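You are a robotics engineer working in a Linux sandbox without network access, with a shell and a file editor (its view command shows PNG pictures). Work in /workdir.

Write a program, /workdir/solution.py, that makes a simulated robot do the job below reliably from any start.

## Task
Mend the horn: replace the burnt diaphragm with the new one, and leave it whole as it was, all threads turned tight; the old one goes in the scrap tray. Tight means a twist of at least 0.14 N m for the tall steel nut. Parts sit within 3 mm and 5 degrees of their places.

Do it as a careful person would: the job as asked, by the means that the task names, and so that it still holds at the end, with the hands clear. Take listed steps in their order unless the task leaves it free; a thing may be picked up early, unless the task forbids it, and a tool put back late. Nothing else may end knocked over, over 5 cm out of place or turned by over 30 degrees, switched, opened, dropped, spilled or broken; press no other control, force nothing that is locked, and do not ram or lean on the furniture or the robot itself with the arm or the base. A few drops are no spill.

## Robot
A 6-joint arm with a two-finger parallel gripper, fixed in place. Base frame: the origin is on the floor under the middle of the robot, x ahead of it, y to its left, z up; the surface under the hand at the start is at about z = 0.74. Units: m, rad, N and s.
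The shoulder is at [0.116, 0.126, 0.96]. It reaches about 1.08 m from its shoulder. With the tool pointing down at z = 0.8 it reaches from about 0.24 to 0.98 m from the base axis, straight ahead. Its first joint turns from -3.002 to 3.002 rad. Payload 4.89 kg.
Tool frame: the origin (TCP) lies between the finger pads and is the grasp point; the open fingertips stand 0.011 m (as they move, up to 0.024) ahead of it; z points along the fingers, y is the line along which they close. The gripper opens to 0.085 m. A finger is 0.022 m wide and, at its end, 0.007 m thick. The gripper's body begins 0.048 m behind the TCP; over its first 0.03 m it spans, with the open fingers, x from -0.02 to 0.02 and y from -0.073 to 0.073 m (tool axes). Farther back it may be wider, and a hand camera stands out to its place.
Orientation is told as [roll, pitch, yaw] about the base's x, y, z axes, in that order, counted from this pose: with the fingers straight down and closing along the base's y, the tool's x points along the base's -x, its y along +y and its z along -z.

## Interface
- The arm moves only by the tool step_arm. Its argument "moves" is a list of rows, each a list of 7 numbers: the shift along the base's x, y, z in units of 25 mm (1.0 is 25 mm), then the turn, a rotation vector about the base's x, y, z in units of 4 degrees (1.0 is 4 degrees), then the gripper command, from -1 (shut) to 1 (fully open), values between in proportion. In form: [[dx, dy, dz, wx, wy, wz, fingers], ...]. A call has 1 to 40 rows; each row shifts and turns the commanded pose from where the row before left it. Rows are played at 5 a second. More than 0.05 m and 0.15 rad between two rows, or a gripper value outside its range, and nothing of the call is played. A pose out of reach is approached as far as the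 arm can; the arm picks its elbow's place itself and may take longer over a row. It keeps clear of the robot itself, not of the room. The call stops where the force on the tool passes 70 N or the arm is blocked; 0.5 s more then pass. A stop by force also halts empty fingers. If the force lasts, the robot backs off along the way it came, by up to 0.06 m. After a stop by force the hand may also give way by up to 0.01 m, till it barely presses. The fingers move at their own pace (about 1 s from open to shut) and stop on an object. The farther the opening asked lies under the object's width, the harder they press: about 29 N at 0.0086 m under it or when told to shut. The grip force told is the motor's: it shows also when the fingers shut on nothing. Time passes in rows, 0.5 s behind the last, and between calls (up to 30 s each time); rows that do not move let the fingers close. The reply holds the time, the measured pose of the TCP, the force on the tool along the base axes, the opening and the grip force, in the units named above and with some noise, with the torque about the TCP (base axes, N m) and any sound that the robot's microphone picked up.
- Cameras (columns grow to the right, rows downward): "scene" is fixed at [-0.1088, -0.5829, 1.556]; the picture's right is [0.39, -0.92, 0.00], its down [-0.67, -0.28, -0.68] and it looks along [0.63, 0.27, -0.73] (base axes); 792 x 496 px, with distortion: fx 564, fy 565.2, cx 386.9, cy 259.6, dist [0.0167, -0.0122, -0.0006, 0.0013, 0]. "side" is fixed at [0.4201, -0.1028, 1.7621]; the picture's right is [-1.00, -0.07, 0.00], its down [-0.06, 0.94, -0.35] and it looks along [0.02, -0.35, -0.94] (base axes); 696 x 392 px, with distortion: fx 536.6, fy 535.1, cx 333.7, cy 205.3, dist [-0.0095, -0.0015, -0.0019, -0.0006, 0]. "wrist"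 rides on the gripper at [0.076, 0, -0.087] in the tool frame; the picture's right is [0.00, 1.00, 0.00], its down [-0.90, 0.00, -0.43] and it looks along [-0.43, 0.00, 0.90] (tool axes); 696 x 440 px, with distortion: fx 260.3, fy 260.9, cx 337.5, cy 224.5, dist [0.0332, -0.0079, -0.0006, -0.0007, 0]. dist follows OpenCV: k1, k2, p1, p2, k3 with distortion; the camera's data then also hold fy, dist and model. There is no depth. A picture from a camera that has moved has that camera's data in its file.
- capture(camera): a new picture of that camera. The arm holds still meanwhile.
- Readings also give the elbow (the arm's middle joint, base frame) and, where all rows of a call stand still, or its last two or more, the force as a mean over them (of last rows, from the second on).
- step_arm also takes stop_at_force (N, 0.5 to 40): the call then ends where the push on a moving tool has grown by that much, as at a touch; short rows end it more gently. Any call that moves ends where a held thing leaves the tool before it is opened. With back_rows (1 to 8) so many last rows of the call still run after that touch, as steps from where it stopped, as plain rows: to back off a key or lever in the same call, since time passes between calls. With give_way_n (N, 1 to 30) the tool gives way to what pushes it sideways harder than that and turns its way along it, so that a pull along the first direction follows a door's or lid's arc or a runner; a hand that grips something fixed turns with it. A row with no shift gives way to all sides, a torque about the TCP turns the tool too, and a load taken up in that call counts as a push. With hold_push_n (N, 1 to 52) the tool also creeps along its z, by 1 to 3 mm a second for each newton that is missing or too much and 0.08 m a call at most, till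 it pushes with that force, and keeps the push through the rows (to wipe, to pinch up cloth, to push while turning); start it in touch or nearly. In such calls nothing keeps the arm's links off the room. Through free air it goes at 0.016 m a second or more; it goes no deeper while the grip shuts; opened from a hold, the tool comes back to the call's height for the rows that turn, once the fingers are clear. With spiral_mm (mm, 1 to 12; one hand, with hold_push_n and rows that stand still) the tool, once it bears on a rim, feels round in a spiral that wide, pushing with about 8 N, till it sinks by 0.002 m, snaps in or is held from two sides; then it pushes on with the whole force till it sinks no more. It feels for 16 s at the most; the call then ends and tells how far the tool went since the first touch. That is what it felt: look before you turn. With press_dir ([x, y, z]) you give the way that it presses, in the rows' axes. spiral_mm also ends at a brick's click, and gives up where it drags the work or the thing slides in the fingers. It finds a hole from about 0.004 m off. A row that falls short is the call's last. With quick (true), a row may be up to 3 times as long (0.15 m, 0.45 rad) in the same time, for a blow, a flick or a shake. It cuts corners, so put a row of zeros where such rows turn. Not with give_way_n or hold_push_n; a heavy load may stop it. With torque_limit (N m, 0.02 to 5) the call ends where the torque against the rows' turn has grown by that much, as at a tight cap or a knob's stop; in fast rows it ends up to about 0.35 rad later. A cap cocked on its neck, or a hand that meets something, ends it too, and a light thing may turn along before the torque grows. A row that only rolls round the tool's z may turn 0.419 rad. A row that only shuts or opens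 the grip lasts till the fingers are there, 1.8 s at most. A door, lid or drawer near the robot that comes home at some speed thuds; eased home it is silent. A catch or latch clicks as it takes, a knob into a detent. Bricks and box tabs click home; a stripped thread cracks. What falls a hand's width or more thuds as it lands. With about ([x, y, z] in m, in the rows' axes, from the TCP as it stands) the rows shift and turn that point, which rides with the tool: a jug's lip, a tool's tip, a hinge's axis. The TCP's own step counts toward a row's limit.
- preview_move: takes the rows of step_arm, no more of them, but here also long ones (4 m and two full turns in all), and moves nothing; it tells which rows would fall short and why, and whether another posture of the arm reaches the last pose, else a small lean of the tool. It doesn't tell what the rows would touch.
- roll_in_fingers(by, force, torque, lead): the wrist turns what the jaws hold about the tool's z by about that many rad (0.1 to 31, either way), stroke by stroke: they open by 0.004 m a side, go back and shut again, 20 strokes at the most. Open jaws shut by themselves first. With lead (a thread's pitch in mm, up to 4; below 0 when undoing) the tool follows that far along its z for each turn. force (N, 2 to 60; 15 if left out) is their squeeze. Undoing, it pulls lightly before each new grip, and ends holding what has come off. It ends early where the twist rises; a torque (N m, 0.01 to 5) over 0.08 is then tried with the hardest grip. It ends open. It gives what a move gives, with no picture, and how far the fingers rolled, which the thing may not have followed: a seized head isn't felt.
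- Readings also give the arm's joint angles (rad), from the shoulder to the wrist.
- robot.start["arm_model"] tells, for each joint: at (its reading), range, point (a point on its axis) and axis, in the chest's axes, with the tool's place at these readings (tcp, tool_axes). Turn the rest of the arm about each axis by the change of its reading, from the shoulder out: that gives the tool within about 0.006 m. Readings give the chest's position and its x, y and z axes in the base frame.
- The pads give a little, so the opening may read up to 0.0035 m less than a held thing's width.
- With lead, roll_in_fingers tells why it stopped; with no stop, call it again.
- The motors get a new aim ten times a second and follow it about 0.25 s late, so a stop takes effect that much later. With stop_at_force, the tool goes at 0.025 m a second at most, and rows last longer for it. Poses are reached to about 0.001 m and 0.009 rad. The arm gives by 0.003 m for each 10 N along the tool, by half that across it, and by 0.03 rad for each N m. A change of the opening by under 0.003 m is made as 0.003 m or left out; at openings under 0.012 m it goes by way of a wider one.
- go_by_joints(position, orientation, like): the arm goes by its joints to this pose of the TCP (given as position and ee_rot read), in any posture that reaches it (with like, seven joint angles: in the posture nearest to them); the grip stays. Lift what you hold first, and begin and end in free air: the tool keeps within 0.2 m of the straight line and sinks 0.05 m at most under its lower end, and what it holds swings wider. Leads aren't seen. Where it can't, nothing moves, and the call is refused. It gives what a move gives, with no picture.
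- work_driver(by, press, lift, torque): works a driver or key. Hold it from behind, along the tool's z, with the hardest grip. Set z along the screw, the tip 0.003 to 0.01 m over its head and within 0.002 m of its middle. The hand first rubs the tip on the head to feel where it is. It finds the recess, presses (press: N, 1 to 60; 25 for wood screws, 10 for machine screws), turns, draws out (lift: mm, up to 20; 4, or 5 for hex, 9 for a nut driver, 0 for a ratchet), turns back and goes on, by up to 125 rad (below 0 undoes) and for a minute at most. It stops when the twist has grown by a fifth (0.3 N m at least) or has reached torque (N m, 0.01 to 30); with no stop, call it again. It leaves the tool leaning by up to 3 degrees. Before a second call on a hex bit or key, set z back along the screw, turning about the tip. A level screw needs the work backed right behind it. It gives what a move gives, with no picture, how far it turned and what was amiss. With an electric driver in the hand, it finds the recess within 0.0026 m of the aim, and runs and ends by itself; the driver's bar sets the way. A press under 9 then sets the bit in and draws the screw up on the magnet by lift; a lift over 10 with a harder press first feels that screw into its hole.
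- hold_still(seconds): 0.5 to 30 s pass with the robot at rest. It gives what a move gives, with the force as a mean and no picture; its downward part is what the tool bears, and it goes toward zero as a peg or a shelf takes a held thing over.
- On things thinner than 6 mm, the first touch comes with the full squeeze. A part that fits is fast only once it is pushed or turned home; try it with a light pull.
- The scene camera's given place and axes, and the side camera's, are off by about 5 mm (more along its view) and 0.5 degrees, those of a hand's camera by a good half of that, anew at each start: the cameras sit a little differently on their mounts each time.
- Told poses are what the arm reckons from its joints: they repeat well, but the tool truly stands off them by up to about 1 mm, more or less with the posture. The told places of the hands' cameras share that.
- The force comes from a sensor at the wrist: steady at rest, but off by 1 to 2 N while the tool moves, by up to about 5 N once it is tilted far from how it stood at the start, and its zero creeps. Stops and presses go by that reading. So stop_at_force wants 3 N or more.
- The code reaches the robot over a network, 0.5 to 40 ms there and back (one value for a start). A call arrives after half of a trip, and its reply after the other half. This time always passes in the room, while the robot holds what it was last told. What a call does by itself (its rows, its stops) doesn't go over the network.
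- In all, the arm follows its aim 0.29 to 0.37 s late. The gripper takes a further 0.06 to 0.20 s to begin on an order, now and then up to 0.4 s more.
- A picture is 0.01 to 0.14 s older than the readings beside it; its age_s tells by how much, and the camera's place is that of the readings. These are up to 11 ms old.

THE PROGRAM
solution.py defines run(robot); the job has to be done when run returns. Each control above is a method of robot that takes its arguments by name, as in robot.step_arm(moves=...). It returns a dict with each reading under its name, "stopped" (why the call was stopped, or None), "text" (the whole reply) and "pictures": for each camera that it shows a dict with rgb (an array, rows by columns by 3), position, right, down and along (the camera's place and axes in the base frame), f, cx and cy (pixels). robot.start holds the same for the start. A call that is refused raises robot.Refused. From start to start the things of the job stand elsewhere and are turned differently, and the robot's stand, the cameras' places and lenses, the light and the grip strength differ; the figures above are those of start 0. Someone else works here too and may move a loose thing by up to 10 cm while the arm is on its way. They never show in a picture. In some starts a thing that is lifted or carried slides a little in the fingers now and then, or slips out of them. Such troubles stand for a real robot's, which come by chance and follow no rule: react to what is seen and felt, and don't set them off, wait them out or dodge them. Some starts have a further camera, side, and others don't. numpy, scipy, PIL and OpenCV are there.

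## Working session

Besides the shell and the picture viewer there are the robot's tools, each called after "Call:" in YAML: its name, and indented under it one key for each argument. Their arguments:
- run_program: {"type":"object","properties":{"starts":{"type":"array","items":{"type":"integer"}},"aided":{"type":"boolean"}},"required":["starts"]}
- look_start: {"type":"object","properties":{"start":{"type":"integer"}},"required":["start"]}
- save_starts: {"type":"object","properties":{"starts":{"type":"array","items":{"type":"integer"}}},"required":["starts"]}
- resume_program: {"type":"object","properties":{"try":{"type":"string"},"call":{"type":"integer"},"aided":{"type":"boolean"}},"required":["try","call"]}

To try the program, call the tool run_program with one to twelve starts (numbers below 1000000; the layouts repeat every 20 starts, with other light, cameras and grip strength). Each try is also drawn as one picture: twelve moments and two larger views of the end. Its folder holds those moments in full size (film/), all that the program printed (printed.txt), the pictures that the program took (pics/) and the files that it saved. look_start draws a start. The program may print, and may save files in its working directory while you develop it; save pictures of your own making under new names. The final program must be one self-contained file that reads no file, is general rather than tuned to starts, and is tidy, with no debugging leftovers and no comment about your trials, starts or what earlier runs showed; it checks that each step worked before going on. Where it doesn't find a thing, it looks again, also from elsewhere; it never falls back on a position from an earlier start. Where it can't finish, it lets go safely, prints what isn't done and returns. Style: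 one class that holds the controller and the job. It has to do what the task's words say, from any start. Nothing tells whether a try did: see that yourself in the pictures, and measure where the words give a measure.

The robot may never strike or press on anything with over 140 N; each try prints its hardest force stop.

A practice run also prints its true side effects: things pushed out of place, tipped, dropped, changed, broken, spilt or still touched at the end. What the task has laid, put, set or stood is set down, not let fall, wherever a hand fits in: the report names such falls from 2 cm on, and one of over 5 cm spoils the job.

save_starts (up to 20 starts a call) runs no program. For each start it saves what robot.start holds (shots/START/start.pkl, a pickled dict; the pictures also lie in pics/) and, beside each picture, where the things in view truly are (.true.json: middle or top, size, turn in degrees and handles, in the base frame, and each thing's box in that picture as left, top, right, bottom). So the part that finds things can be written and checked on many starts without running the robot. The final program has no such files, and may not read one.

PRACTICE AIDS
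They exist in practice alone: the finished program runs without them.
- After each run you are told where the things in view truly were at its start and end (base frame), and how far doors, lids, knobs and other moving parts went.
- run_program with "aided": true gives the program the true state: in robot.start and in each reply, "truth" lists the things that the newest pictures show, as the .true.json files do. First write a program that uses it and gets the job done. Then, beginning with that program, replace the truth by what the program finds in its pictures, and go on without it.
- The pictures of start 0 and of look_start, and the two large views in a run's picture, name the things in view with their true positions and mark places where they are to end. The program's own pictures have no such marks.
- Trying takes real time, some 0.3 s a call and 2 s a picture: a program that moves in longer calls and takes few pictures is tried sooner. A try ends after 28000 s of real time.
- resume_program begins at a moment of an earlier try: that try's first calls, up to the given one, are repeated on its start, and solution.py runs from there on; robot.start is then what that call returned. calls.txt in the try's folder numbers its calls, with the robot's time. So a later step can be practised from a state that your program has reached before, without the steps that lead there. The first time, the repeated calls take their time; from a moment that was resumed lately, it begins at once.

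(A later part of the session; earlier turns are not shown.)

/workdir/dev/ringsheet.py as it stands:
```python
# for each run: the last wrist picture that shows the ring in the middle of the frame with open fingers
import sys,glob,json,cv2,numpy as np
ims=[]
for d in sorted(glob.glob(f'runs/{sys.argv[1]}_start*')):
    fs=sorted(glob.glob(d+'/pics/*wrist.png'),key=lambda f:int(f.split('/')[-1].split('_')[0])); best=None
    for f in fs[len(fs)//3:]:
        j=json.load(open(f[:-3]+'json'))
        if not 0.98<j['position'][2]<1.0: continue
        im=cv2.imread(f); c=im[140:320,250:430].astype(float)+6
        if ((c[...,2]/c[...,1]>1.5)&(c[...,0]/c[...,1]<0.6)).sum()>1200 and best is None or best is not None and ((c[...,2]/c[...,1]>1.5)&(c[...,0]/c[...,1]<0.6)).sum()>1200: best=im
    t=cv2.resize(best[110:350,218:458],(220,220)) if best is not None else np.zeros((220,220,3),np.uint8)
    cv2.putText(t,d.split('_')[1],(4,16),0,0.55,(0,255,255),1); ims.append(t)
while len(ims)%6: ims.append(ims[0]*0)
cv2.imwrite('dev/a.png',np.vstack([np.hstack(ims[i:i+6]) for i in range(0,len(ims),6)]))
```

Call:
run_program:
  starts: [112,113,114,115,116,117,118,119,120,121,122,123]
  aided: false

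```text
start 112: the program ran to its end; ended at 1186 s after 650 calls; force stops 0; side effects: none; picture: runs/043_start112/film.png
truly, at the start (base frame, m): new diaphragm middle [0.549, -0.384, 0.773], turned -108.0 degrees; blue rear cover middle [0.667, -0.3, 0.864], turned -135.0 degrees; tall steel nut middle [0.697, -0.33, 0.866], turned -135.0 degrees; tall steel nut middle [0.678, -0.259, 0.866], turned -135.0 degrees; tall steel nut middle [0.627, -0.311, 0.866], turned -135.0 degrees; scrap tray top [0.508, -0.563, 0.744], turned -134.0 degrees; horn body middle [0.668, -0.3, 0.799], turned -135.0 degrees
truly, at the end (base frame, m): new diaphragm middle [0.669, -0.298, 0.851], turned -135.0 degrees; blue rear cover middle [0.669, -0.297, 0.864], turned -135.0 degrees; tall steel nut middle [0.698, -0.328, 0.866], turned -56.0 degrees; tall steel nut middle [0.68, -0.258, 0.866], turned -43.0 degrees; tall steel nut middle [0.628, -0.309, 0.866], turned -31.0 degrees; burnt diaphragm middle [0.509, -0.563, 0.753], turned -151.0 degrees; scrap tray top [0.508, -0.563, 0.744], turned -134.0 degrees; horn body middle [0.669, -0.298, 0.799], turned -135.0 degrees; green spares carton middle [0.549, -0.384, 0.752], turned -133.0 degrees; horn tweeter leaflet middle [0.708, -0.647, 0.873], turned -145.0 degrees; scrap tray middle [0.508, -0.563, 0.751], turned -134.0 degrees
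Trying again: nut 2 has not caught its thread
The horn is mended.

start 113: the program ran to its end; ended at 1390 s after 765 calls; force stops 0; side effects: none; picture: runs/043_start113/film.png
truly, at the start (base frame, m): new diaphragm middle [0.582, 0.112, 0.773], turned -71.0 degrees; blue rear cover middle [0.584, 0.26, 0.864], turned -90.0 degrees; tall steel nut middle [0.626, 0.26, 0.866], turned -90.0 degrees; tall steel nut middle [0.563, 0.296, 0.866], turned -90.0 degrees; tall steel nut middle [0.563, 0.224, 0.866], turned -90.0 degrees; scrap tray top [0.554, -0.061, 0.744], turned -103.0 degrees
truly, at the end (base frame, m): new diaphragm middle [0.584, 0.26, 0.851], turned -91.0 degrees; blue rear cover middle [0.584, 0.26, 0.864], turned -90.0 degrees; tall steel nut middle [0.626, 0.26, 0.866], turned 1.0 degrees; tall steel nut middle [0.563, 0.296, 0.866], turned -38.0 degrees; tall steel nut middle [0.563, 0.223, 0.866], turned 7.0 degrees; burnt diaphragm middle [0.555, -0.061, 0.753], turned -112.0 degrees; scrap tray top [0.554, -0.061, 0.744], turned -103.0 degrees; horn body middle [0.584, 0.26, 0.799], turned -90.0 degrees; green spares carton middle [0.582, 0.112, 0.752], turned -96.0 degrees; horn tweeter leaflet middle [0.86, 0.062, 0.873], turned -94.0 degrees; scrap tray middle [0.554, -0.061, 0.751], turned -103.0 degrees
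Trying again: nut 2 has left the fingers
Trying again: the damping ring has left the fingers
Trying again: the cover has left the fingers
The horn is mended.

start 114: the program ran to its end; ended at 1189 s after 640 calls; force stops 0; side effects: none; picture: runs/043_start114/film.png
truly, at the start (base frame, m): new diaphragm middle [0.529, -0.379, 0.773], turned -87.0 degrees; blue rear cover middle [0.667, -0.3, 0.864], turned -135.0 degrees; tall steel nut middle [0.697, -0.33, 0.866], turned -135.0 degrees; tall steel nut middle [0.678, -0.259, 0.866], turned -135.0 degrees; tall steel nut middle [0.627, -0.311, 0.866], turned -135.0 degrees; scrap tray top [0.434, -0.522, 0.744], turned -116.0 degrees; black thumb nut middle [0.29, -0.585, 0.75], turned -135.0 degrees; rubber pad middle [0.252, -0.648, 0.762], turned -135.0 degrees; black thumb nut middle [0.324, -0.618, 0.75], turned -135.0 degrees
truly, at the end (base frame, m): new diaphragm middle [0.667, -0.3, 0.851], turned -135.0 degrees; blue rear cover middle [0.667, -0.301, 0.864], turned -134.0 degrees; tall steel nut middle [0.697, -0.33, 0.866], turned -26.0 degrees; tall steel nut middle [0.678, -0.26, 0.866], turned -22.0 degrees; tall steel nut middle [0.626, -0.311, 0.866], turned -25.0 degrees; burnt diaphragm middle [0.435, -0.523, 0.753], turned -156.0 degrees; scrap tray top [0.434, -0.522, 0.744], turned -116.0 degrees; horn body middle [0.667, -0.3, 0.799], turned -135.0 degrees; green spares carton middle [0.529, -0.379, 0.752], turned -112.0 degrees; horn tweeter leaflet middle [0.724, -0.629, 0.873], turned -138.0 degrees; scrap tray middle [0.434, -0.522, 0.751], turned -116.0 degrees
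The horn is mended.

start 115: the program ran to its end; ended at 1175 s after 649 calls; force stops 0; side effects: none; picture: runs/043_start115/film.png
truly, at the start (base frame, m): new diaphragm middle [0.497, 0.1, 0.773], turned -68.0 degrees; blue rear cover middle [0.534, 0.26, 0.864], turned -90.0 degrees; tall steel nut middle [0.576, 0.26, 0.866], turned -90.0 degrees; tall steel nut middle [0.513, 0.297, 0.866], turned -90.0 degrees; tall steel nut middle [0.513, 0.224, 0.866], turned -90.0 degrees; scrap tray top [0.631, 0.039, 0.744], turned -81.0 degrees; blue relay middle [0.566, -0.202, 0.753], turned -98.0 degrees; black thumb nut middle [0.516, -0.208, 0.75], turned -90.0 degrees; clamp disc middle [0.572, -0.28, 0.762], turned -90.0 degrees; scrap tray middle [0.631, 0.039, 0.751], turned -81.0 degrees; black thumb nut middle [0.469, -0.208, 0.75], turned -90.0 degrees; rubber pad middle [0.486, -0.28, 0.762], turned -90.0 degrees; disc rest middle [0.529, -0.28, 0.75], turned -90.0 degrees; green spares carton middle [0.497, 0.1, 0.752], turned -93.0 degrees; horn tweeter leaflet middle [0.849, 0.131, 0.873], turned -93.0 degrees; wing nut middle [0.569, -0.375, 0.748], turned -60.0 degrees
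truly, at the end (base frame, m): new diaphragm middle [0.534, 0.26, 0.851], turned -89.0 degrees; blue rear cover middle [0.534, 0.259, 0.864], turned -90.0 degrees; tall steel nut middle [0.576, 0.26, 0.866], turned 2.0 degrees; tall steel nut middle [0.513, 0.296, 0.866], turned 8.0 degrees; tall steel nut middle [0.513, 0.224, 0.866], turned 7.0 degrees; burnt diaphragm middle [0.632, 0.039, 0.753], turned -100.0 degrees; scrap tray top [0.631, 0.039, 0.744], turned -81.0 degrees; horn body middle [0.534, 0.26, 0.799], turned -90.0 degrees; green spares carton middle [0.497, 0.1, 0.752], turned -93.0 degrees; scrap tray middle [0.631, 0.039, 0.751], turned -81.0 degrees; horn tweeter leaflet middle [0.849, 0.131, 0.873], turned -93.0 degrees
The horn is mended.

start 116: the program ran to its end; ended at 1134 s after 647 calls; force stops 0; side effects: none; picture: runs/043_start116/film.png
truly, at the start (base frame, m): new diaphragm middle [0.45, -0.399, 0.773], turned -116.0 degrees; blue rear cover middle [0.597, -0.3, 0.864], turned -135.0 degrees; tall steel nut middle [0.626, -0.33, 0.866], turned -135.0 degrees; tall steel nut middle [0.608, -0.259, 0.866], turned -135.0 degrees; tall steel nut middle [0.556, -0.311, 0.866], turned -135.0 degrees; scrap tray top [0.327, -0.465, 0.744], turned -130.0 degrees; horn body middle [0.597, -0.3, 0.799], turned -135.0 degrees; green spares carton middle [0.45, -0.399, 0.752], turned -141.0 degrees; scrap tray middle [0.327, -0.465, 0.751], turned -130.0 degrees
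truly, at the end (base frame, m): new diaphragm middle [0.596, -0.3, 0.851], turned -135.0 degrees; blue rear cover middle [0.596, -0.3, 0.864], turned -135.0 degrees; tall steel nut middle [0.625, -0.33, 0.866], turned -29.0 degrees; tall steel nut middle [0.607, -0.259, 0.866], turned -42.0 degrees; tall steel nut middle [0.555, -0.311, 0.866], turned -30.0 degrees; burnt diaphragm middle [0.328, -0.466, 0.753], turned -165.0 degrees; scrap tray top [0.327, -0.465, 0.744], turned -130.0 degrees; horn body middle [0.596, -0.3, 0.799], turned -135.0 degrees; green spares carton middle [0.45, -0.399, 0.752], turned -141.0 degrees; scrap tray middle [0.327, -0.465, 0.751], turned -130.0 degrees; horn tweeter leaflet middle [0.655, -0.677, 0.873], turned -133.0 degrees
The horn is mended.

start 117: the program ran to its end; ended at 1174 s after 642 calls; force stops 0; side effects: none; picture: runs/043_start117/film.png
truly, at the start (base frame, m): new diaphragm middle [0.484, 0.055, 0.773], turned -35.0 degrees; blue rear cover middle [0.534, 0.21, 0.864], turned -90.0 degrees; tall steel nut middle [0.576, 0.21, 0.866], turned -90.0 degrees; tall steel nut middle [0.513, 0.246, 0.866], turned -90.0 degrees; tall steel nut middle [0.513, 0.174, 0.866], turned -90.0 degrees; scrap tray top [0.448, -0.109, 0.744], turned -115.0 degrees; horn body middle [0.534, 0.21, 0.799], turned -90.0 degrees; green spares carton middle [0.484, 0.055, 0.752], turned -60.0 degrees
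truly, at the end (base frame, m): new diaphragm middle [0.534, 0.209, 0.851], turned -90.0 degrees; blue rear cover middle [0.534, 0.208, 0.864], turned -90.0 degrees; tall steel nut middle [0.576, 0.209, 0.866], turned 10.0 degrees; tall steel nut middle [0.513, 0.245, 0.866], turned 15.0 degrees; tall steel nut middle [0.513, 0.172, 0.866], turned 13.0 degrees; burnt diaphragm middle [0.448, -0.11, 0.753], turned -126.0 degrees; scrap tray top [0.448, -0.109, 0.744], turned -115.0 degrees; horn body middle [0.534, 0.209, 0.799], turned -90.0 degrees; green spares carton middle [0.484, 0.055, 0.752], turned -60.0 degrees; horn tweeter leaflet middle [0.799, 0.021, 0.873], turned -108.0 degrees; scrap tray middle [0.448, -0.109, 0.751], turned -115.0 degrees
The horn is mended.

start 118: the program ran to its end; ended at 1146 s after 637 calls; force stops 0; side effects: none; picture: runs/043_start118/film.png
truly, at the start (base frame, m): new diaphragm middle [0.689, -0.347, 0.773], turned -146.0 degrees; blue rear cover middle [0.773, -0.194, 0.864], turned -135.0 degrees; tall steel nut middle [0.803, -0.224, 0.866], turned -135.0 degrees; tall steel nut middle [0.784, -0.153, 0.866], turned -135.0 degrees; tall steel nut middle [0.733, -0.205, 0.866], turned -135.0 degrees; scrap tray top [0.506, -0.365, 0.744], turned -142.0 degrees; scrap tray middle [0.506, -0.365, 0.751], turned -142.0 degrees; horn body middle [0.774, -0.194, 0.799], turned -135.0 degrees; green spares carton middle [0.689, -0.347, 0.752], turned -171.0 degrees
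truly, at the end (base frame, m): new diaphragm middle [0.775, -0.195, 0.851], turned -135.0 degrees; blue rear cover middle [0.774, -0.195, 0.864], turned -136.0 degrees; tall steel nut middle [0.804, -0.225, 0.866], turned -38.0 degrees; tall steel nut middle [0.785, -0.154, 0.866], turned -34.0 degrees; tall steel nut middle [0.733, -0.205, 0.866], turned -42.0 degrees; burnt diaphragm middle [0.507, -0.367, 0.753], turned -142.0 degrees; scrap tray top [0.506, -0.365, 0.744], turned -142.0 degrees; horn body middle [0.774, -0.195, 0.799], turned -135.0 degrees; green spares carton middle [0.689, -0.347, 0.752], turned -171.0 degrees; horn tweeter leaflet middle [0.944, -0.464, 0.873], turned -134.0 degrees; scrap tray middle [0.506, -0.365, 0.751], turned -142.0 degrees
The horn is mended.

start 119: the program ran to its end; ended at 1167 s after 649 calls; force stops 0; side effects: none; picture: runs/043_start119/film.png
truly, at the start (base frame, m): new diaphragm middle [0.655, -0.336, 0.773], turned -87.0 degrees; blue rear cover middle [0.809, -0.229, 0.864], turned -135.0 degrees; tall steel nut middle [0.839, -0.259, 0.866], turned -135.0 degrees; tall steel nut middle [0.82, -0.189, 0.866], turned -135.0 degrees; tall steel nut middle [0.768, -0.24, 0.866], turned -135.0 degrees; scrap tray top [0.601, -0.537, 0.744], turned -135.0 degrees
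truly, at the end (base frame, m): new diaphragm middle [0.811, -0.23, 0.851], turned -135.0 degrees; blue rear cover middle [0.81, -0.23, 0.864], turned -135.0 degrees; tall steel nut middle [0.84, -0.259, 0.866], turned -84.0 degrees; tall steel nut middle [0.821, -0.189, 0.866], turned -83.0 degrees; tall steel nut middle [0.77, -0.241, 0.866], turned -85.0 degrees; burnt diaphragm middle [0.601, -0.539, 0.753], turned -144.0 degrees; scrap tray top [0.601, -0.537, 0.744], turned -135.0 degrees; horn body middle [0.81, -0.23, 0.799], turned -135.0 degrees; green spares carton middle [0.655, -0.336, 0.752], turned -112.0 degrees; horn tweeter leaflet middle [0.888, -0.554, 0.873], turned -128.0 degrees
The horn is mended.

start 120: the program ran to its end; ended at 1564 s after 857 calls; force stops 0; side effects: none; picture: runs/043_start120/film.png
truly, at the start (base frame, m): new diaphragm middle [0.412, -0.386, 0.773], turned -135.0 degrees; blue rear cover middle [0.597, -0.3, 0.864], turned -135.0 degrees; tall steel nut middle [0.626, -0.33, 0.866], turned -135.0 degrees; tall steel nut middle [0.608, -0.259, 0.866], turned -135.0 degrees; tall steel nut middle [0.556, -0.311, 0.866], turned -135.0 degrees; scrap tray top [0.273, -0.462, 0.744], turned -116.0 degrees; black thumb nut middle [0.22, -0.585, 0.75], turned -135.0 degrees; black thumb nut middle [0.253, -0.618, 0.75], turned -135.0 degrees; blue relay middle [0.293, -0.649, 0.753], turned -143.0 degrees; scrap tray middle [0.273, -0.462, 0.751], turned -116.0 degrees; rubber pad middle [0.181, -0.648, 0.762], turned -135.0 degrees; clamp disc middle [0.242, -0.709, 0.762], turned -135.0 degrees; disc rest middle [0.211, -0.678, 0.75], turned -135.0 degrees; green spares carton middle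 [0.412, -0.386, 0.752], turned -160.0 degrees; ring transformer middle [0.116, -0.717, 0.755], turned -135.0 degrees; wing nut middle [0.173, -0.774, 0.748], turned -105.0 degrees
truly, at the end (base frame, m): new diaphragm middle [0.598, -0.3, 0.851], turned -135.0 degrees; blue rear cover middle [0.598, -0.3, 0.864], turned -135.0 degrees; tall steel nut middle [0.627, -0.33, 0.866], turned -27.0 degrees; tall steel nut middle [0.608, -0.26, 0.866], turned -143.0 degrees; tall steel nut middle [0.557, -0.311, 0.866], turned 22.0 degrees; burnt diaphragm middle [0.274, -0.463, 0.753], turned -170.0 degrees; scrap tray top [0.273, -0.462, 0.744], turned -116.0 degrees; horn body middle [0.597, -0.3, 0.799], turned -135.0 degrees; green spares carton middle [0.412, -0.386, 0.752], turned -160.0 degrees; horn tweeter leaflet middle [0.765, -0.567, 0.873], turned -138.0 degrees; scrap tray middle [0.273, -0.462, 0.751], turned -116.0 degrees
Trying again: nut 2 has left the fingers
Trying again: nut 2 has left the fingers
Trying again: nut 3 has left the fingers
Trying again: the damping ring has left the fingers
The horn is mended.

start 121: the program ran to its end; ended at 1183 s after 625 calls; force stops 0; side effects: none; picture: runs/043_start121/film.png
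truly, at the start (base frame, m): new diaphragm middle [0.5, 0.159, 0.773], turned -89.0 degrees; blue rear cover middle [0.584, 0.31, 0.864], turned -90.0 degrees; tall steel nut middle [0.626, 0.31, 0.866], turned -90.0 degrees; tall steel nut middle [0.563, 0.346, 0.866], turned -90.0 degrees; tall steel nut middle [0.563, 0.274, 0.866], turned -90.0 degrees; scrap tray top [0.562, -0.011, 0.744], turned -81.0 degrees; scrap tray middle [0.562, -0.011, 0.751], turned -81.0 degrees; black thumb nut middle [0.566, -0.158, 0.75], turned -90.0 degrees; blue relay middle [0.616, -0.152, 0.753], turned -98.0 degrees; black thumb nut middle [0.519, -0.158, 0.75], turned -90.0 degrees; green spares carton middle [0.5, 0.159, 0.752], turned -114.0 degrees; rubber pad middle [0.536, -0.23, 0.762], turned -90.0 degrees; clamp disc middle [0.622, -0.23, 0.762], turned -90.0 degrees; disc rest middle [0.579, -0.23, 0.75], turned -90.0 degrees; horn tweeter leaflet middle [0.909, 0.066, 0.873], turned -93.0 degrees; horn body middle [0.584, 0.31, 0.799], turned -90.0 degrees
truly, at the end (base frame, m): new diaphragm middle [0.584, 0.309, 0.851], turned -89.0 degrees; blue rear cover middle [0.584, 0.309, 0.864], turned -90.0 degrees; tall steel nut middle [0.626, 0.31, 0.866], turned 7.0 degrees; tall steel nut middle [0.563, 0.346, 0.866], turned 11.0 degrees; tall steel nut middle [0.563, 0.273, 0.866], turned 13.0 degrees; burnt diaphragm middle [0.563, -0.011, 0.753], turned -107.0 degrees; scrap tray top [0.562, -0.011, 0.744], turned -81.0 degrees; horn body middle [0.584, 0.31, 0.799], turned -90.0 degrees; green spares carton middle [0.5, 0.159, 0.752], turned -114.0 degrees; scrap tray middle [0.562, -0.011, 0.751], turned -81.0 degrees
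The horn is mended.

start 122: the program ran to its end; ended at 1175 s after 642 calls; force stops 0; side effects: none; picture: runs/043_start122/film.png
truly, at the start (base frame, m): new diaphragm middle [0.604, -0.392, 0.773], turned -86.0 degrees; blue rear cover middle [0.738, -0.229, 0.864], turned -135.0 degrees; tall steel nut middle [0.768, -0.259, 0.866], turned -135.0 degrees; tall steel nut middle [0.749, -0.189, 0.866], turned -135.0 degrees; tall steel nut middle [0.698, -0.24, 0.866], turned -135.0 degrees; scrap tray top [0.411, -0.389, 0.744], turned -141.0 degrees; black thumb nut middle [0.361, -0.514, 0.75], turned -135.0 degrees; scrap tray middle [0.411, -0.389, 0.751], turned -141.0 degrees; black thumb nut middle [0.395, -0.547, 0.75], turned -135.0 degrees; rubber pad middle [0.322, -0.577, 0.762], turned -135.0 degrees; blue relay middle [0.434, -0.578, 0.753], turned -143.0 degrees; clamp disc middle [0.383, -0.638, 0.762], turned -135.0 degrees; disc rest middle [0.353, -0.607, 0.75], turned -135.0 degrees; green spares carton middle [0.604, -0.392, 0.752], turned -111.0 degrees; ring transformer middle [0.257, -0.646, 0.755], turned -135.0 degrees; wing nut middle [0.314, -0.703, 0.748], turned -105.0 degrees
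truly, at the end (base frame, m): new diaphragm middle [0.738, -0.231, 0.851], turned -135.0 degrees; blue rear cover middle [0.738, -0.231, 0.864], turned -135.0 degrees; tall steel nut middle [0.768, -0.26, 0.866], turned -130.0 degrees; tall steel nut middle [0.749, -0.19, 0.866], turned -85.0 degrees; tall steel nut middle [0.698, -0.241, 0.866], turned -132.0 degrees; burnt diaphragm middle [0.412, -0.39, 0.753], turned -153.0 degrees; scrap tray top [0.411, -0.389, 0.744], turned -141.0 degrees; horn body middle [0.739, -0.23, 0.799], turned -135.0 degrees; green spares carton middle [0.604, -0.392, 0.752], turned -111.0 degrees; horn tweeter leaflet middle [0.884, -0.494, 0.873], turned -137.0 degrees; scrap tray middle [0.411, -0.389, 0.751], turned -141.0 degrees
The horn is mended.

start 123: the program ran to its end; ended at 1173 s after 658 calls; force stops 0; side effects: none; picture: runs/043_start123/film.png
truly, at the start (base frame, m): new diaphragm middle [0.516, 0.073, 0.773], turned -67.0 degrees; blue rear cover middle [0.584, 0.26, 0.864], turned -90.0 degrees; tall steel nut middle [0.626, 0.26, 0.866], turned -90.0 degrees; tall steel nut middle [0.563, 0.297, 0.866], turned -90.0 degrees; tall steel nut middle [0.563, 0.224, 0.866], turned -90.0 degrees; scrap tray top [0.53, -0.059, 0.744], turned -70.0 degrees; scrap tray middle [0.53, -0.059, 0.751], turned -70.0 degrees; black thumb nut middle [0.566, -0.208, 0.75], turned -90.0 degrees; blue relay middle [0.616, -0.202, 0.753], turned -98.0 degrees; black thumb nut middle [0.519, -0.208, 0.75], turned -90.0 degrees; green spares carton middle [0.516, 0.073, 0.752], turned -92.0 degrees; horn tweeter leaflet middle [0.834, -0.021, 0.873], turned -81.0 degrees; rubber pad middle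 [0.536, -0.28, 0.762], turned -90.0 degrees; clamp disc middle [0.622, -0.28, 0.762], turned -90.0 degrees; disc rest middle [0.579, -0.28, 0.75], turned -90.0 degrees
truly, at the end (base frame, m): new diaphragm middle [0.585, 0.26, 0.851], turned -90.0 degrees; blue rear cover middle [0.584, 0.259, 0.864], turned -90.0 degrees; tall steel nut middle [0.626, 0.26, 0.866], turned 12.0 degrees; tall steel nut middle [0.563, 0.296, 0.866], turned 16.0 degrees; tall steel nut middle [0.563, 0.223, 0.866], turned 11.0 degrees; burnt diaphragm middle [0.531, -0.06, 0.753], turned -114.0 degrees; scrap tray top [0.53, -0.059, 0.744], turned -70.0 degrees; horn body middle [0.584, 0.26, 0.799], turned -90.0 degrees; green spares carton middle [0.516, 0.073, 0.752], turned -92.0 degrees; scrap tray middle [0.53, -0.059, 0.751], turned -70.0 degrees; horn tweeter leaflet middle [0.834, -0.021, 0.873], turned -81.0 degrees
The horn is mended.
```

```bash
cd /workdir && python dev/ringsheet.py 043 && cmp solution.py dev/sol.py && echo same
```

```text
same
```

View /workdir/dev/a.png

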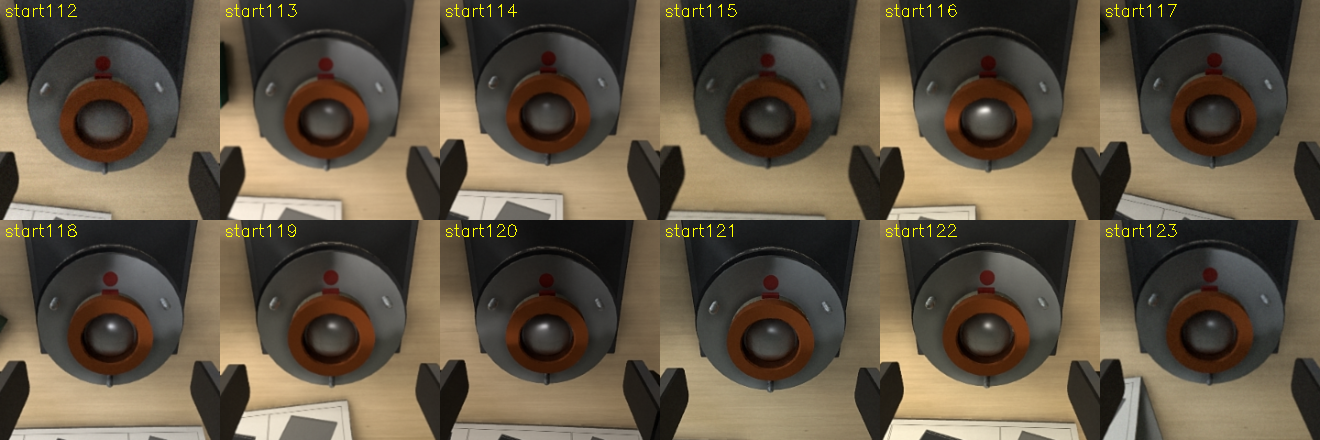

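View /workdir/runs/043_start120/film.png

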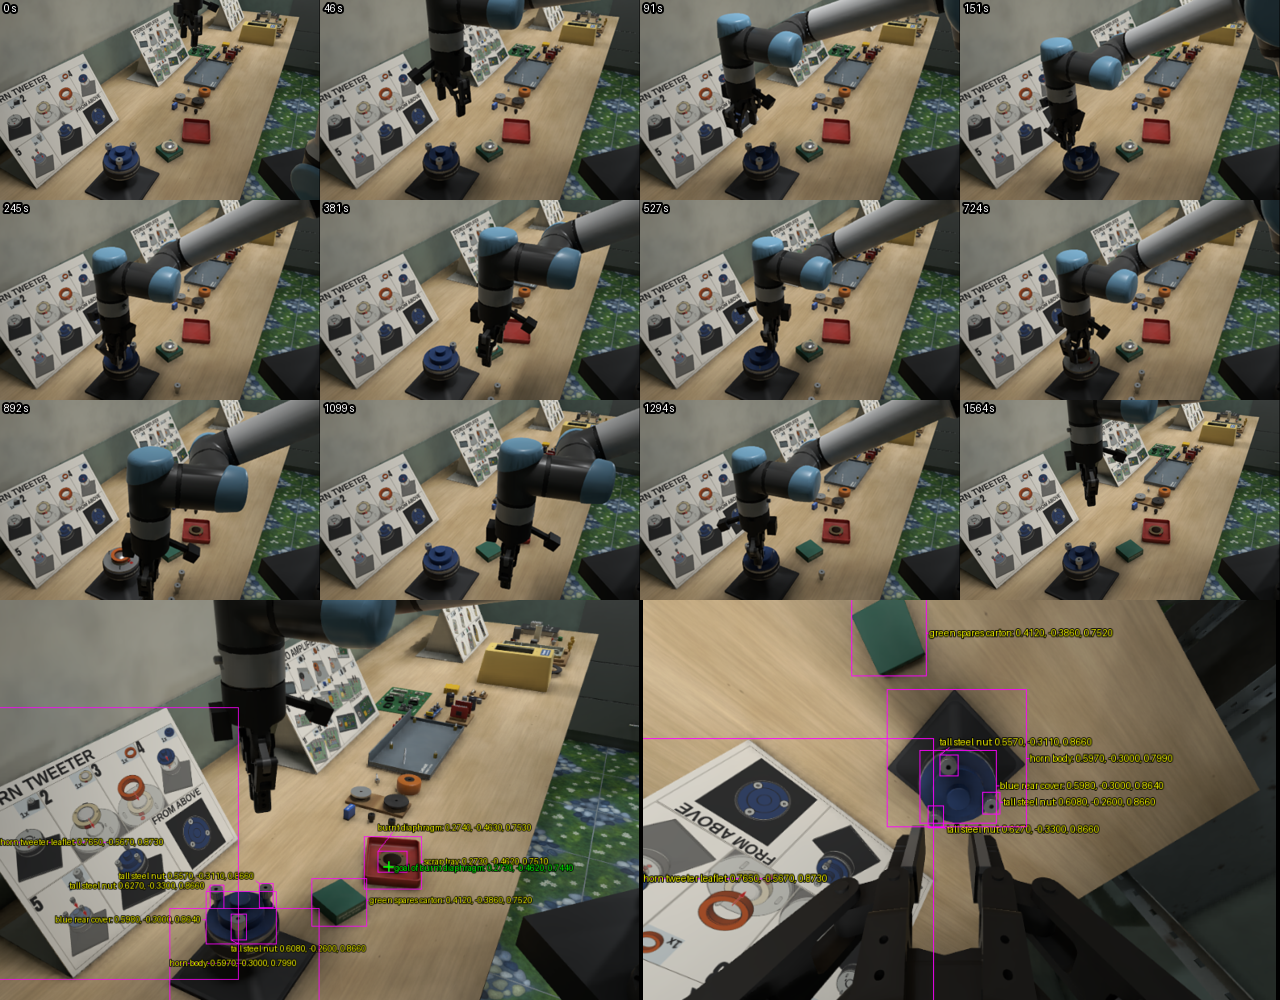

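Call:
run_program:
  starts: [124,125,126,127,128,129,130,131]
  aided: false

```text
start 124: the program ran to its end; ended at 1224 s after 685 calls; force stops 0; side effects: none; picture: runs/044_start124/film.png
truly, at the start (base frame, m): new diaphragm middle [0.599, 0.154, 0.773], turned -44.0 degrees; blue rear cover middle [0.584, 0.31, 0.864], turned -90.0 degrees; tall steel nut middle [0.626, 0.31, 0.866], turned -90.0 degrees; tall steel nut middle [0.563, 0.346, 0.866], turned -90.0 degrees; tall steel nut middle [0.563, 0.274, 0.866], turned -90.0 degrees; scrap tray top [0.533, -0.005, 0.744], turned -79.0 degrees; scrap tray middle [0.533, -0.005, 0.751], turned -79.0 degrees; black thumb nut middle [0.566, -0.158, 0.75], turned -90.0 degrees; blue relay middle [0.616, -0.152, 0.753], turned -98.0 degrees; black thumb nut middle [0.519, -0.158, 0.75], turned -90.0 degrees; rubber pad middle [0.536, -0.23, 0.762], turned -90.0 degrees; clamp disc middle [0.622, -0.23, 0.762], turned -90.0 degrees; green spares carton middle [0.599, 0.154, 0.752], turned -69.0 degrees; disc rest middle [0.579, -0.23, 0.75], turned -90.0 degrees; horn tweeter leaflet middle [0.884, 0.061, 0.873], turned -83.0 degrees; ring transformer middle [0.539, -0.325, 0.755], turned -90.0 degrees
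truly, at the end (base frame, m): new diaphragm middle [0.582, 0.31, 0.851], turned -90.0 degrees; blue rear cover middle [0.582, 0.31, 0.864], turned -90.0 degrees; tall steel nut middle [0.625, 0.31, 0.866], turned -39.0 degrees; tall steel nut middle [0.562, 0.346, 0.866], turned -31.0 degrees; tall steel nut middle [0.562, 0.274, 0.866], turned 5.0 degrees; burnt diaphragm middle [0.533, -0.004, 0.753], turned -106.0 degrees; scrap tray top [0.533, -0.005, 0.744], turned -79.0 degrees; horn body middle [0.583, 0.31, 0.799], turned -90.0 degrees; green spares carton middle [0.599, 0.154, 0.752], turned -69.0 degrees; scrap tray middle [0.533, -0.005, 0.751], turned -79.0 degrees; horn tweeter leaflet middle [0.884, 0.061, 0.873], turned -83.0 degrees
The horn is mended.

start 125: the program ran to its end; ended at 1115 s after 619 calls; force stops 0; side effects: none; picture: runs/044_start125/film.png
truly, at the start (base frame, m): new diaphragm middle [0.571, -0.327, 0.773], turned -88.0 degrees; blue rear cover middle [0.703, -0.194, 0.864], turned -135.0 degrees; tall steel nut middle [0.733, -0.223, 0.866], turned -135.0 degrees; tall steel nut middle [0.714, -0.153, 0.866], turned -135.0 degrees; tall steel nut middle [0.662, -0.205, 0.866], turned -135.0 degrees; scrap tray top [0.424, -0.364, 0.744], turned -135.0 degrees; green spares carton middle [0.571, -0.327, 0.752], turned -113.0 degrees; scrap tray middle [0.424, -0.364, 0.751], turned -135.0 degrees; horn body middle [0.703, -0.194, 0.799], turned -135.0 degrees; black thumb nut middle [0.326, -0.479, 0.75], turned -135.0 degrees; black thumb nut middle [0.359, -0.512, 0.75], turned -135.0 degrees; blue relay middle [0.399, -0.543, 0.753], turned -143.0 degrees
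truly, at the end (base frame, m): new diaphragm middle [0.702, -0.194, 0.851], turned -135.0 degrees; blue rear cover middle [0.703, -0.194, 0.864], turned -135.0 degrees; tall steel nut middle [0.732, -0.224, 0.866], turned -43.0 degrees; tall steel nut middle [0.713, -0.153, 0.866], turned -37.0 degrees; tall steel nut middle [0.662, -0.205, 0.866], turned -32.0 degrees; burnt diaphragm middle [0.425, -0.364, 0.753], turned -150.0 degrees; scrap tray top [0.424, -0.364, 0.744], turned -135.0 degrees; horn body middle [0.702, -0.194, 0.799], turned -135.0 degrees; green spares carton middle [0.571, -0.327, 0.752], turned -113.0 degrees; horn tweeter leaflet middle [0.85, -0.47, 0.873], turned -146.0 degrees; scrap tray middle [0.424, -0.364, 0.751], turned -135.0 degrees
The horn is mended.

start 126: the program ran to its end; ended at 1249 s after 696 calls; force stops 0; side effects: none; picture: runs/044_start126/film.png
truly, at the start (base frame, m): new diaphragm middle [0.552, 0.053, 0.773], turned -41.0 degrees; blue rear cover middle [0.584, 0.21, 0.864], turned -90.0 degrees; tall steel nut middle [0.626, 0.21, 0.866], turned -90.0 degrees; tall steel nut middle [0.563, 0.246, 0.866], turned -90.0 degrees; tall steel nut middle [0.563, 0.174, 0.866], turned -90.0 degrees; scrap tray top [0.529, -0.112, 0.744], turned -74.0 degrees; green spares carton middle [0.552, 0.053, 0.752], turned -66.0 degrees; scrap tray middle [0.529, -0.112, 0.751], turned -74.0 degrees; horn tweeter leaflet middle [0.827, 0.061, 0.873], turned -86.0 degrees; horn body middle [0.584, 0.21, 0.799], turned -90.0 degrees; blue relay middle [0.616, -0.252, 0.753], turned -98.0 degrees; black thumb nut middle [0.566, -0.258, 0.75], turned -90.0 degrees; black thumb nut middle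 [0.519, -0.258, 0.75], turned -90.0 degrees; rubber pad middle [0.536, -0.33, 0.762], turned -90.0 degrees
truly, at the end (base frame, m): new diaphragm middle [0.585, 0.21, 0.851], turned -89.0 degrees; blue rear cover middle [0.584, 0.209, 0.864], turned -90.0 degrees; tall steel nut middle [0.627, 0.209, 0.866], turned -51.0 degrees; tall steel nut middle [0.564, 0.246, 0.866], turned -42.0 degrees; tall steel nut middle [0.563, 0.173, 0.866], turned -52.0 degrees; burnt diaphragm middle [0.53, -0.112, 0.753], turned -119.0 degrees; scrap tray top [0.529, -0.112, 0.744], turned -74.0 degrees; horn body middle [0.585, 0.21, 0.799], turned -90.0 degrees; green spares carton middle [0.552, 0.053, 0.752], turned -66.0 degrees; horn tweeter leaflet middle [0.827, 0.061, 0.873], turned -86.0 degrees; scrap tray middle [0.529, -0.112, 0.751], turned -74.0 degrees
The horn is mended.

start 127: the program ran to its end; ended at 1170 s after 650 calls; force stops 0; side effects: none; picture: runs/044_start127/film.png
truly, at the start (base frame, m): new diaphragm middle [0.58, -0.002, 0.773], turned -64.0 degrees; blue rear cover middle [0.584, 0.21, 0.864], turned -90.0 degrees; tall steel nut middle [0.626, 0.21, 0.866], turned -90.0 degrees; tall steel nut middle [0.563, 0.246, 0.866], turned -90.0 degrees; tall steel nut middle [0.563, 0.174, 0.866], turned -90.0 degrees; scrap tray top [0.444, -0.126, 0.744], turned -78.0 degrees; horn body middle [0.584, 0.21, 0.799], turned -90.0 degrees
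truly, at the end (base frame, m): new diaphragm middle [0.584, 0.209, 0.851], turned -89.0 degrees; blue rear cover middle [0.584, 0.209, 0.864], turned -91.0 degrees; tall steel nut middle [0.626, 0.209, 0.866], turned -6.0 degrees; tall steel nut middle [0.563, 0.245, 0.866], turned -88.0 degrees; tall steel nut middle [0.563, 0.173, 0.866], turned -44.0 degrees; burnt diaphragm middle [0.444, -0.126, 0.753], turned -127.0 degrees; scrap tray top [0.444, -0.126, 0.744], turned -78.0 degrees; horn body middle [0.584, 0.209, 0.799], turned -90.0 degrees; green spares carton middle [0.58, -0.002, 0.752], turned -89.0 degrees; horn tweeter leaflet middle [0.879, 0.058, 0.873], turned -79.0 degrees; scrap tray middle [0.444, -0.126, 0.751], turned -78.0 degrees
The horn is mended.

start 128: the program ran to its end; ended at 1195 s after 654 calls; force stops 0; side effects: none; picture: runs/044_start128/film.png
truly, at the start (base frame, m): new diaphragm middle [0.561, 0.001, 0.773], turned -50.0 degrees; blue rear cover middle [0.584, 0.21, 0.864], turned -90.0 degrees; tall steel nut middle [0.626, 0.21, 0.866], turned -90.0 degrees; tall steel nut middle [0.563, 0.246, 0.866], turned -90.0 degrees; tall steel nut middle [0.563, 0.174, 0.866], turned -90.0 degrees; scrap tray top [0.68, -0.074, 0.744], turned -91.0 degrees
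truly, at the end (base frame, m): new diaphragm middle [0.583, 0.208, 0.851], turned -89.0 degrees; blue rear cover middle [0.583, 0.208, 0.864], turned -89.0 degrees; tall steel nut middle [0.625, 0.209, 0.866], turned 19.0 degrees; tall steel nut middle [0.562, 0.245, 0.866], turned 11.0 degrees; tall steel nut middle [0.562, 0.172, 0.866], turned 16.0 degrees; burnt diaphragm middle [0.68, -0.075, 0.753], turned -110.0 degrees; scrap tray top [0.68, -0.074, 0.744], turned -91.0 degrees; horn body middle [0.583, 0.209, 0.799], turned -90.0 degrees; green spares carton middle [0.561, 0.0, 0.752], turned -75.0 degrees; scrap tray middle [0.68, -0.074, 0.751], turned -91.0 degrees
The horn is mended.

start 129: the program ran to its end; ended at 1119 s after 625 calls; force stops 0; side effects: none; picture: runs/044_start129/film.png
truly, at the start (base frame, m): new diaphragm middle [0.589, 0.083, 0.773], turned -49.0 degrees; blue rear cover middle [0.584, 0.26, 0.864], turned -90.0 degrees; tall steel nut middle [0.626, 0.26, 0.866], turned -90.0 degrees; tall steel nut middle [0.563, 0.296, 0.866], turned -90.0 degrees; tall steel nut middle [0.563, 0.224, 0.866], turned -90.0 degrees; scrap tray top [0.469, -0.066, 0.744], turned -107.0 degrees; horn body middle [0.584, 0.26, 0.799], turned -90.0 degrees
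truly, at the end (base frame, m): new diaphragm middle [0.583, 0.259, 0.851], turned -89.0 degrees; blue rear cover middle [0.583, 0.26, 0.864], turned -90.0 degrees; tall steel nut middle [0.625, 0.259, 0.866], turned 0.0 degrees; tall steel nut middle [0.562, 0.296, 0.866], turned 0.0 degrees; tall steel nut middle [0.562, 0.223, 0.866], turned -20.0 degrees; burnt diaphragm middle [0.47, -0.066, 0.753], turned -118.0 degrees; scrap tray top [0.469, -0.066, 0.744], turned -107.0 degrees; horn body middle [0.583, 0.259, 0.799], turned -90.0 degrees; green spares carton middle [0.589, 0.083, 0.752], turned -74.0 degrees; horn tweeter leaflet middle [0.879, 0.176, 0.873], turned -76.0 degrees; scrap tray middle [0.469, -0.066, 0.751], turned -107.0 degrees
The horn is mended.

start 130: the program ran to its end; ended at 1201 s after 665 calls; force stops 0; side effects: none; picture: runs/044_start130/film.png
truly, at the start (base frame, m): new diaphragm middle [0.526, -0.443, 0.773], turned -99.0 degrees; blue rear cover middle [0.667, -0.3, 0.864], turned -135.0 degrees; tall steel nut middle [0.697, -0.33, 0.866], turned -135.0 degrees; tall steel nut middle [0.678, -0.259, 0.866], turned -135.0 degrees; tall steel nut middle [0.627, -0.311, 0.866], turned -135.0 degrees; scrap tray top [0.402, -0.513, 0.744], turned -135.0 degrees; scrap tray middle [0.402, -0.513, 0.751], turned -135.0 degrees; green spares carton middle [0.526, -0.443, 0.752], turned -124.0 degrees; black thumb nut middle [0.291, -0.585, 0.75], turned -135.0 degrees; black thumb nut middle [0.324, -0.618, 0.75], turned -135.0 degrees
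truly, at the end (base frame, m): new diaphragm middle [0.667, -0.3, 0.851], turned -135.0 degrees; blue rear cover middle [0.667, -0.3, 0.864], turned -135.0 degrees; tall steel nut middle [0.697, -0.33, 0.866], turned -50.0 degrees; tall steel nut middle [0.678, -0.26, 0.866], turned 106.0 degrees; tall steel nut middle [0.627, -0.311, 0.866], turned -56.0 degrees; burnt diaphragm middle [0.402, -0.514, 0.753], turned -158.0 degrees; scrap tray top [0.402, -0.513, 0.744], turned -135.0 degrees; horn body middle [0.667, -0.301, 0.799], turned -135.0 degrees; green spares carton middle [0.526, -0.443, 0.752], turned -124.0 degrees; horn tweeter leaflet middle [0.851, -0.563, 0.873], turned -142.0 degrees; scrap tray middle [0.402, -0.513, 0.751], turned -135.0 degrees
Trying again: nut 2 has left the fingers
The horn is mended.

start 131: the program ran to its end; ended at 1167 s after 653 calls; force stops 0; side effects: none; picture: runs/044_start131/film.png
truly, at the start (base frame, m): new diaphragm middle [0.5, 0.247, 0.773], turned -64.0 degrees; blue rear cover middle [0.534, 0.41, 0.864], turned -90.0 degrees; tall steel nut middle [0.576, 0.41, 0.866], turned -90.0 degrees; tall steel nut middle [0.513, 0.447, 0.866], turned -90.0 degrees; tall steel nut middle [0.513, 0.374, 0.866], turned -90.0 degrees; scrap tray top [0.616, 0.115, 0.744], turned -90.0 degrees; green spares carton middle [0.5, 0.247, 0.752], turned -89.0 degrees; scrap tray middle [0.616, 0.115, 0.751], turned -90.0 degrees; blue relay middle [0.566, -0.052, 0.753], turned -98.0 degrees; black thumb nut middle [0.516, -0.058, 0.75], turned -90.0 degrees; black thumb nut middle [0.469, -0.058, 0.75], turned -90.0 degrees; horn body middle [0.534, 0.41, 0.799], turned -90.0 degrees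; rubber pad middle [0.486, -0.13, 0.762], turned -90.0 degrees; clamp disc middle [0.572, -0.13, 0.762], turned -90.0 degrees; disc rest middle [0.529, -0.13, 0.75], turned -90.0 degrees; horn tweeter leaflet middle [0.861, 0.211, 0.873], turned -90.0 degrees
truly, at the end (base frame, m): new diaphragm middle [0.534, 0.409, 0.851], turned -90.0 degrees; blue rear cover middle [0.534, 0.408, 0.864], turned -90.0 degrees; tall steel nut middle [0.576, 0.409, 0.866], turned -33.0 degrees; tall steel nut middle [0.513, 0.445, 0.866], turned -26.0 degrees; tall steel nut middle [0.513, 0.373, 0.866], turned -33.0 degrees; burnt diaphragm middle [0.616, 0.114, 0.753], turned -92.0 degrees; scrap tray top [0.616, 0.115, 0.744], turned -90.0 degrees; horn body middle [0.534, 0.409, 0.799], turned -90.0 degrees; green spares carton middle [0.5, 0.247, 0.752], turned -89.0 degrees; scrap tray middle [0.616, 0.115, 0.751], turned -90.0 degrees; horn tweeter leaflet middle [0.861, 0.211, 0.873], turned -90.0 degrees
The horn is mended.
```

```bash
cd /workdir && python dev/ringsheet.py 044 && cmp solution.py runs/044_start131/solution.py && echo same && grep -cE "pickle|truth|imwrite|DEV ONLY" solution.py; cat runs/04[34]_start*/printed.txt | sort | uniq -c
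```

```text
same
0
     20 The horn is mended.
      4 Trying again: nut 2 has left the fingers
      1 Trying again: nut 2 has not caught its thread
      1 Trying again: nut 3 has left the fingers
      1 Trying again: the cover has left the fingers
      2 Trying again: the damping ring has left the fingers
```

View /workdir/dev/a.png

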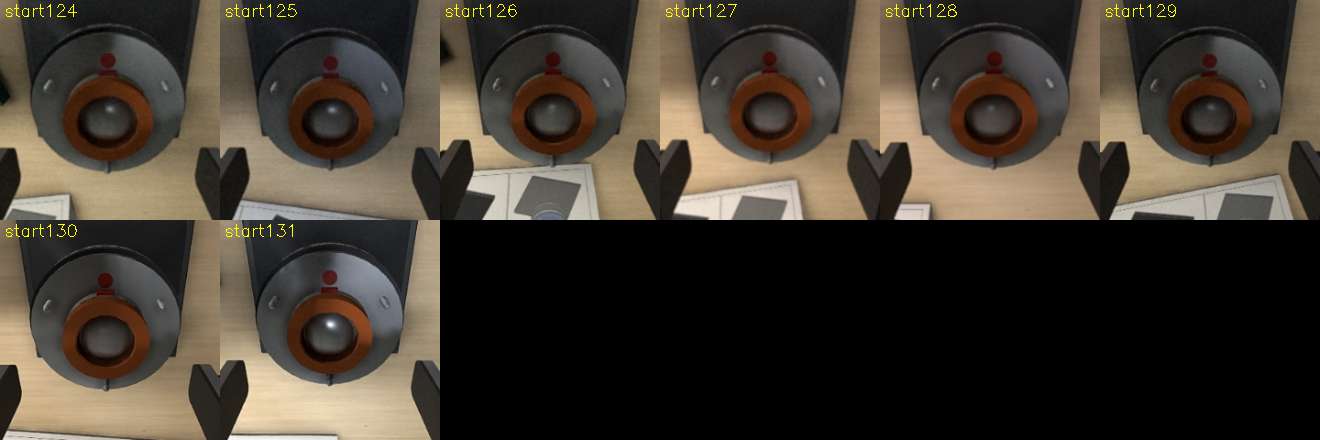

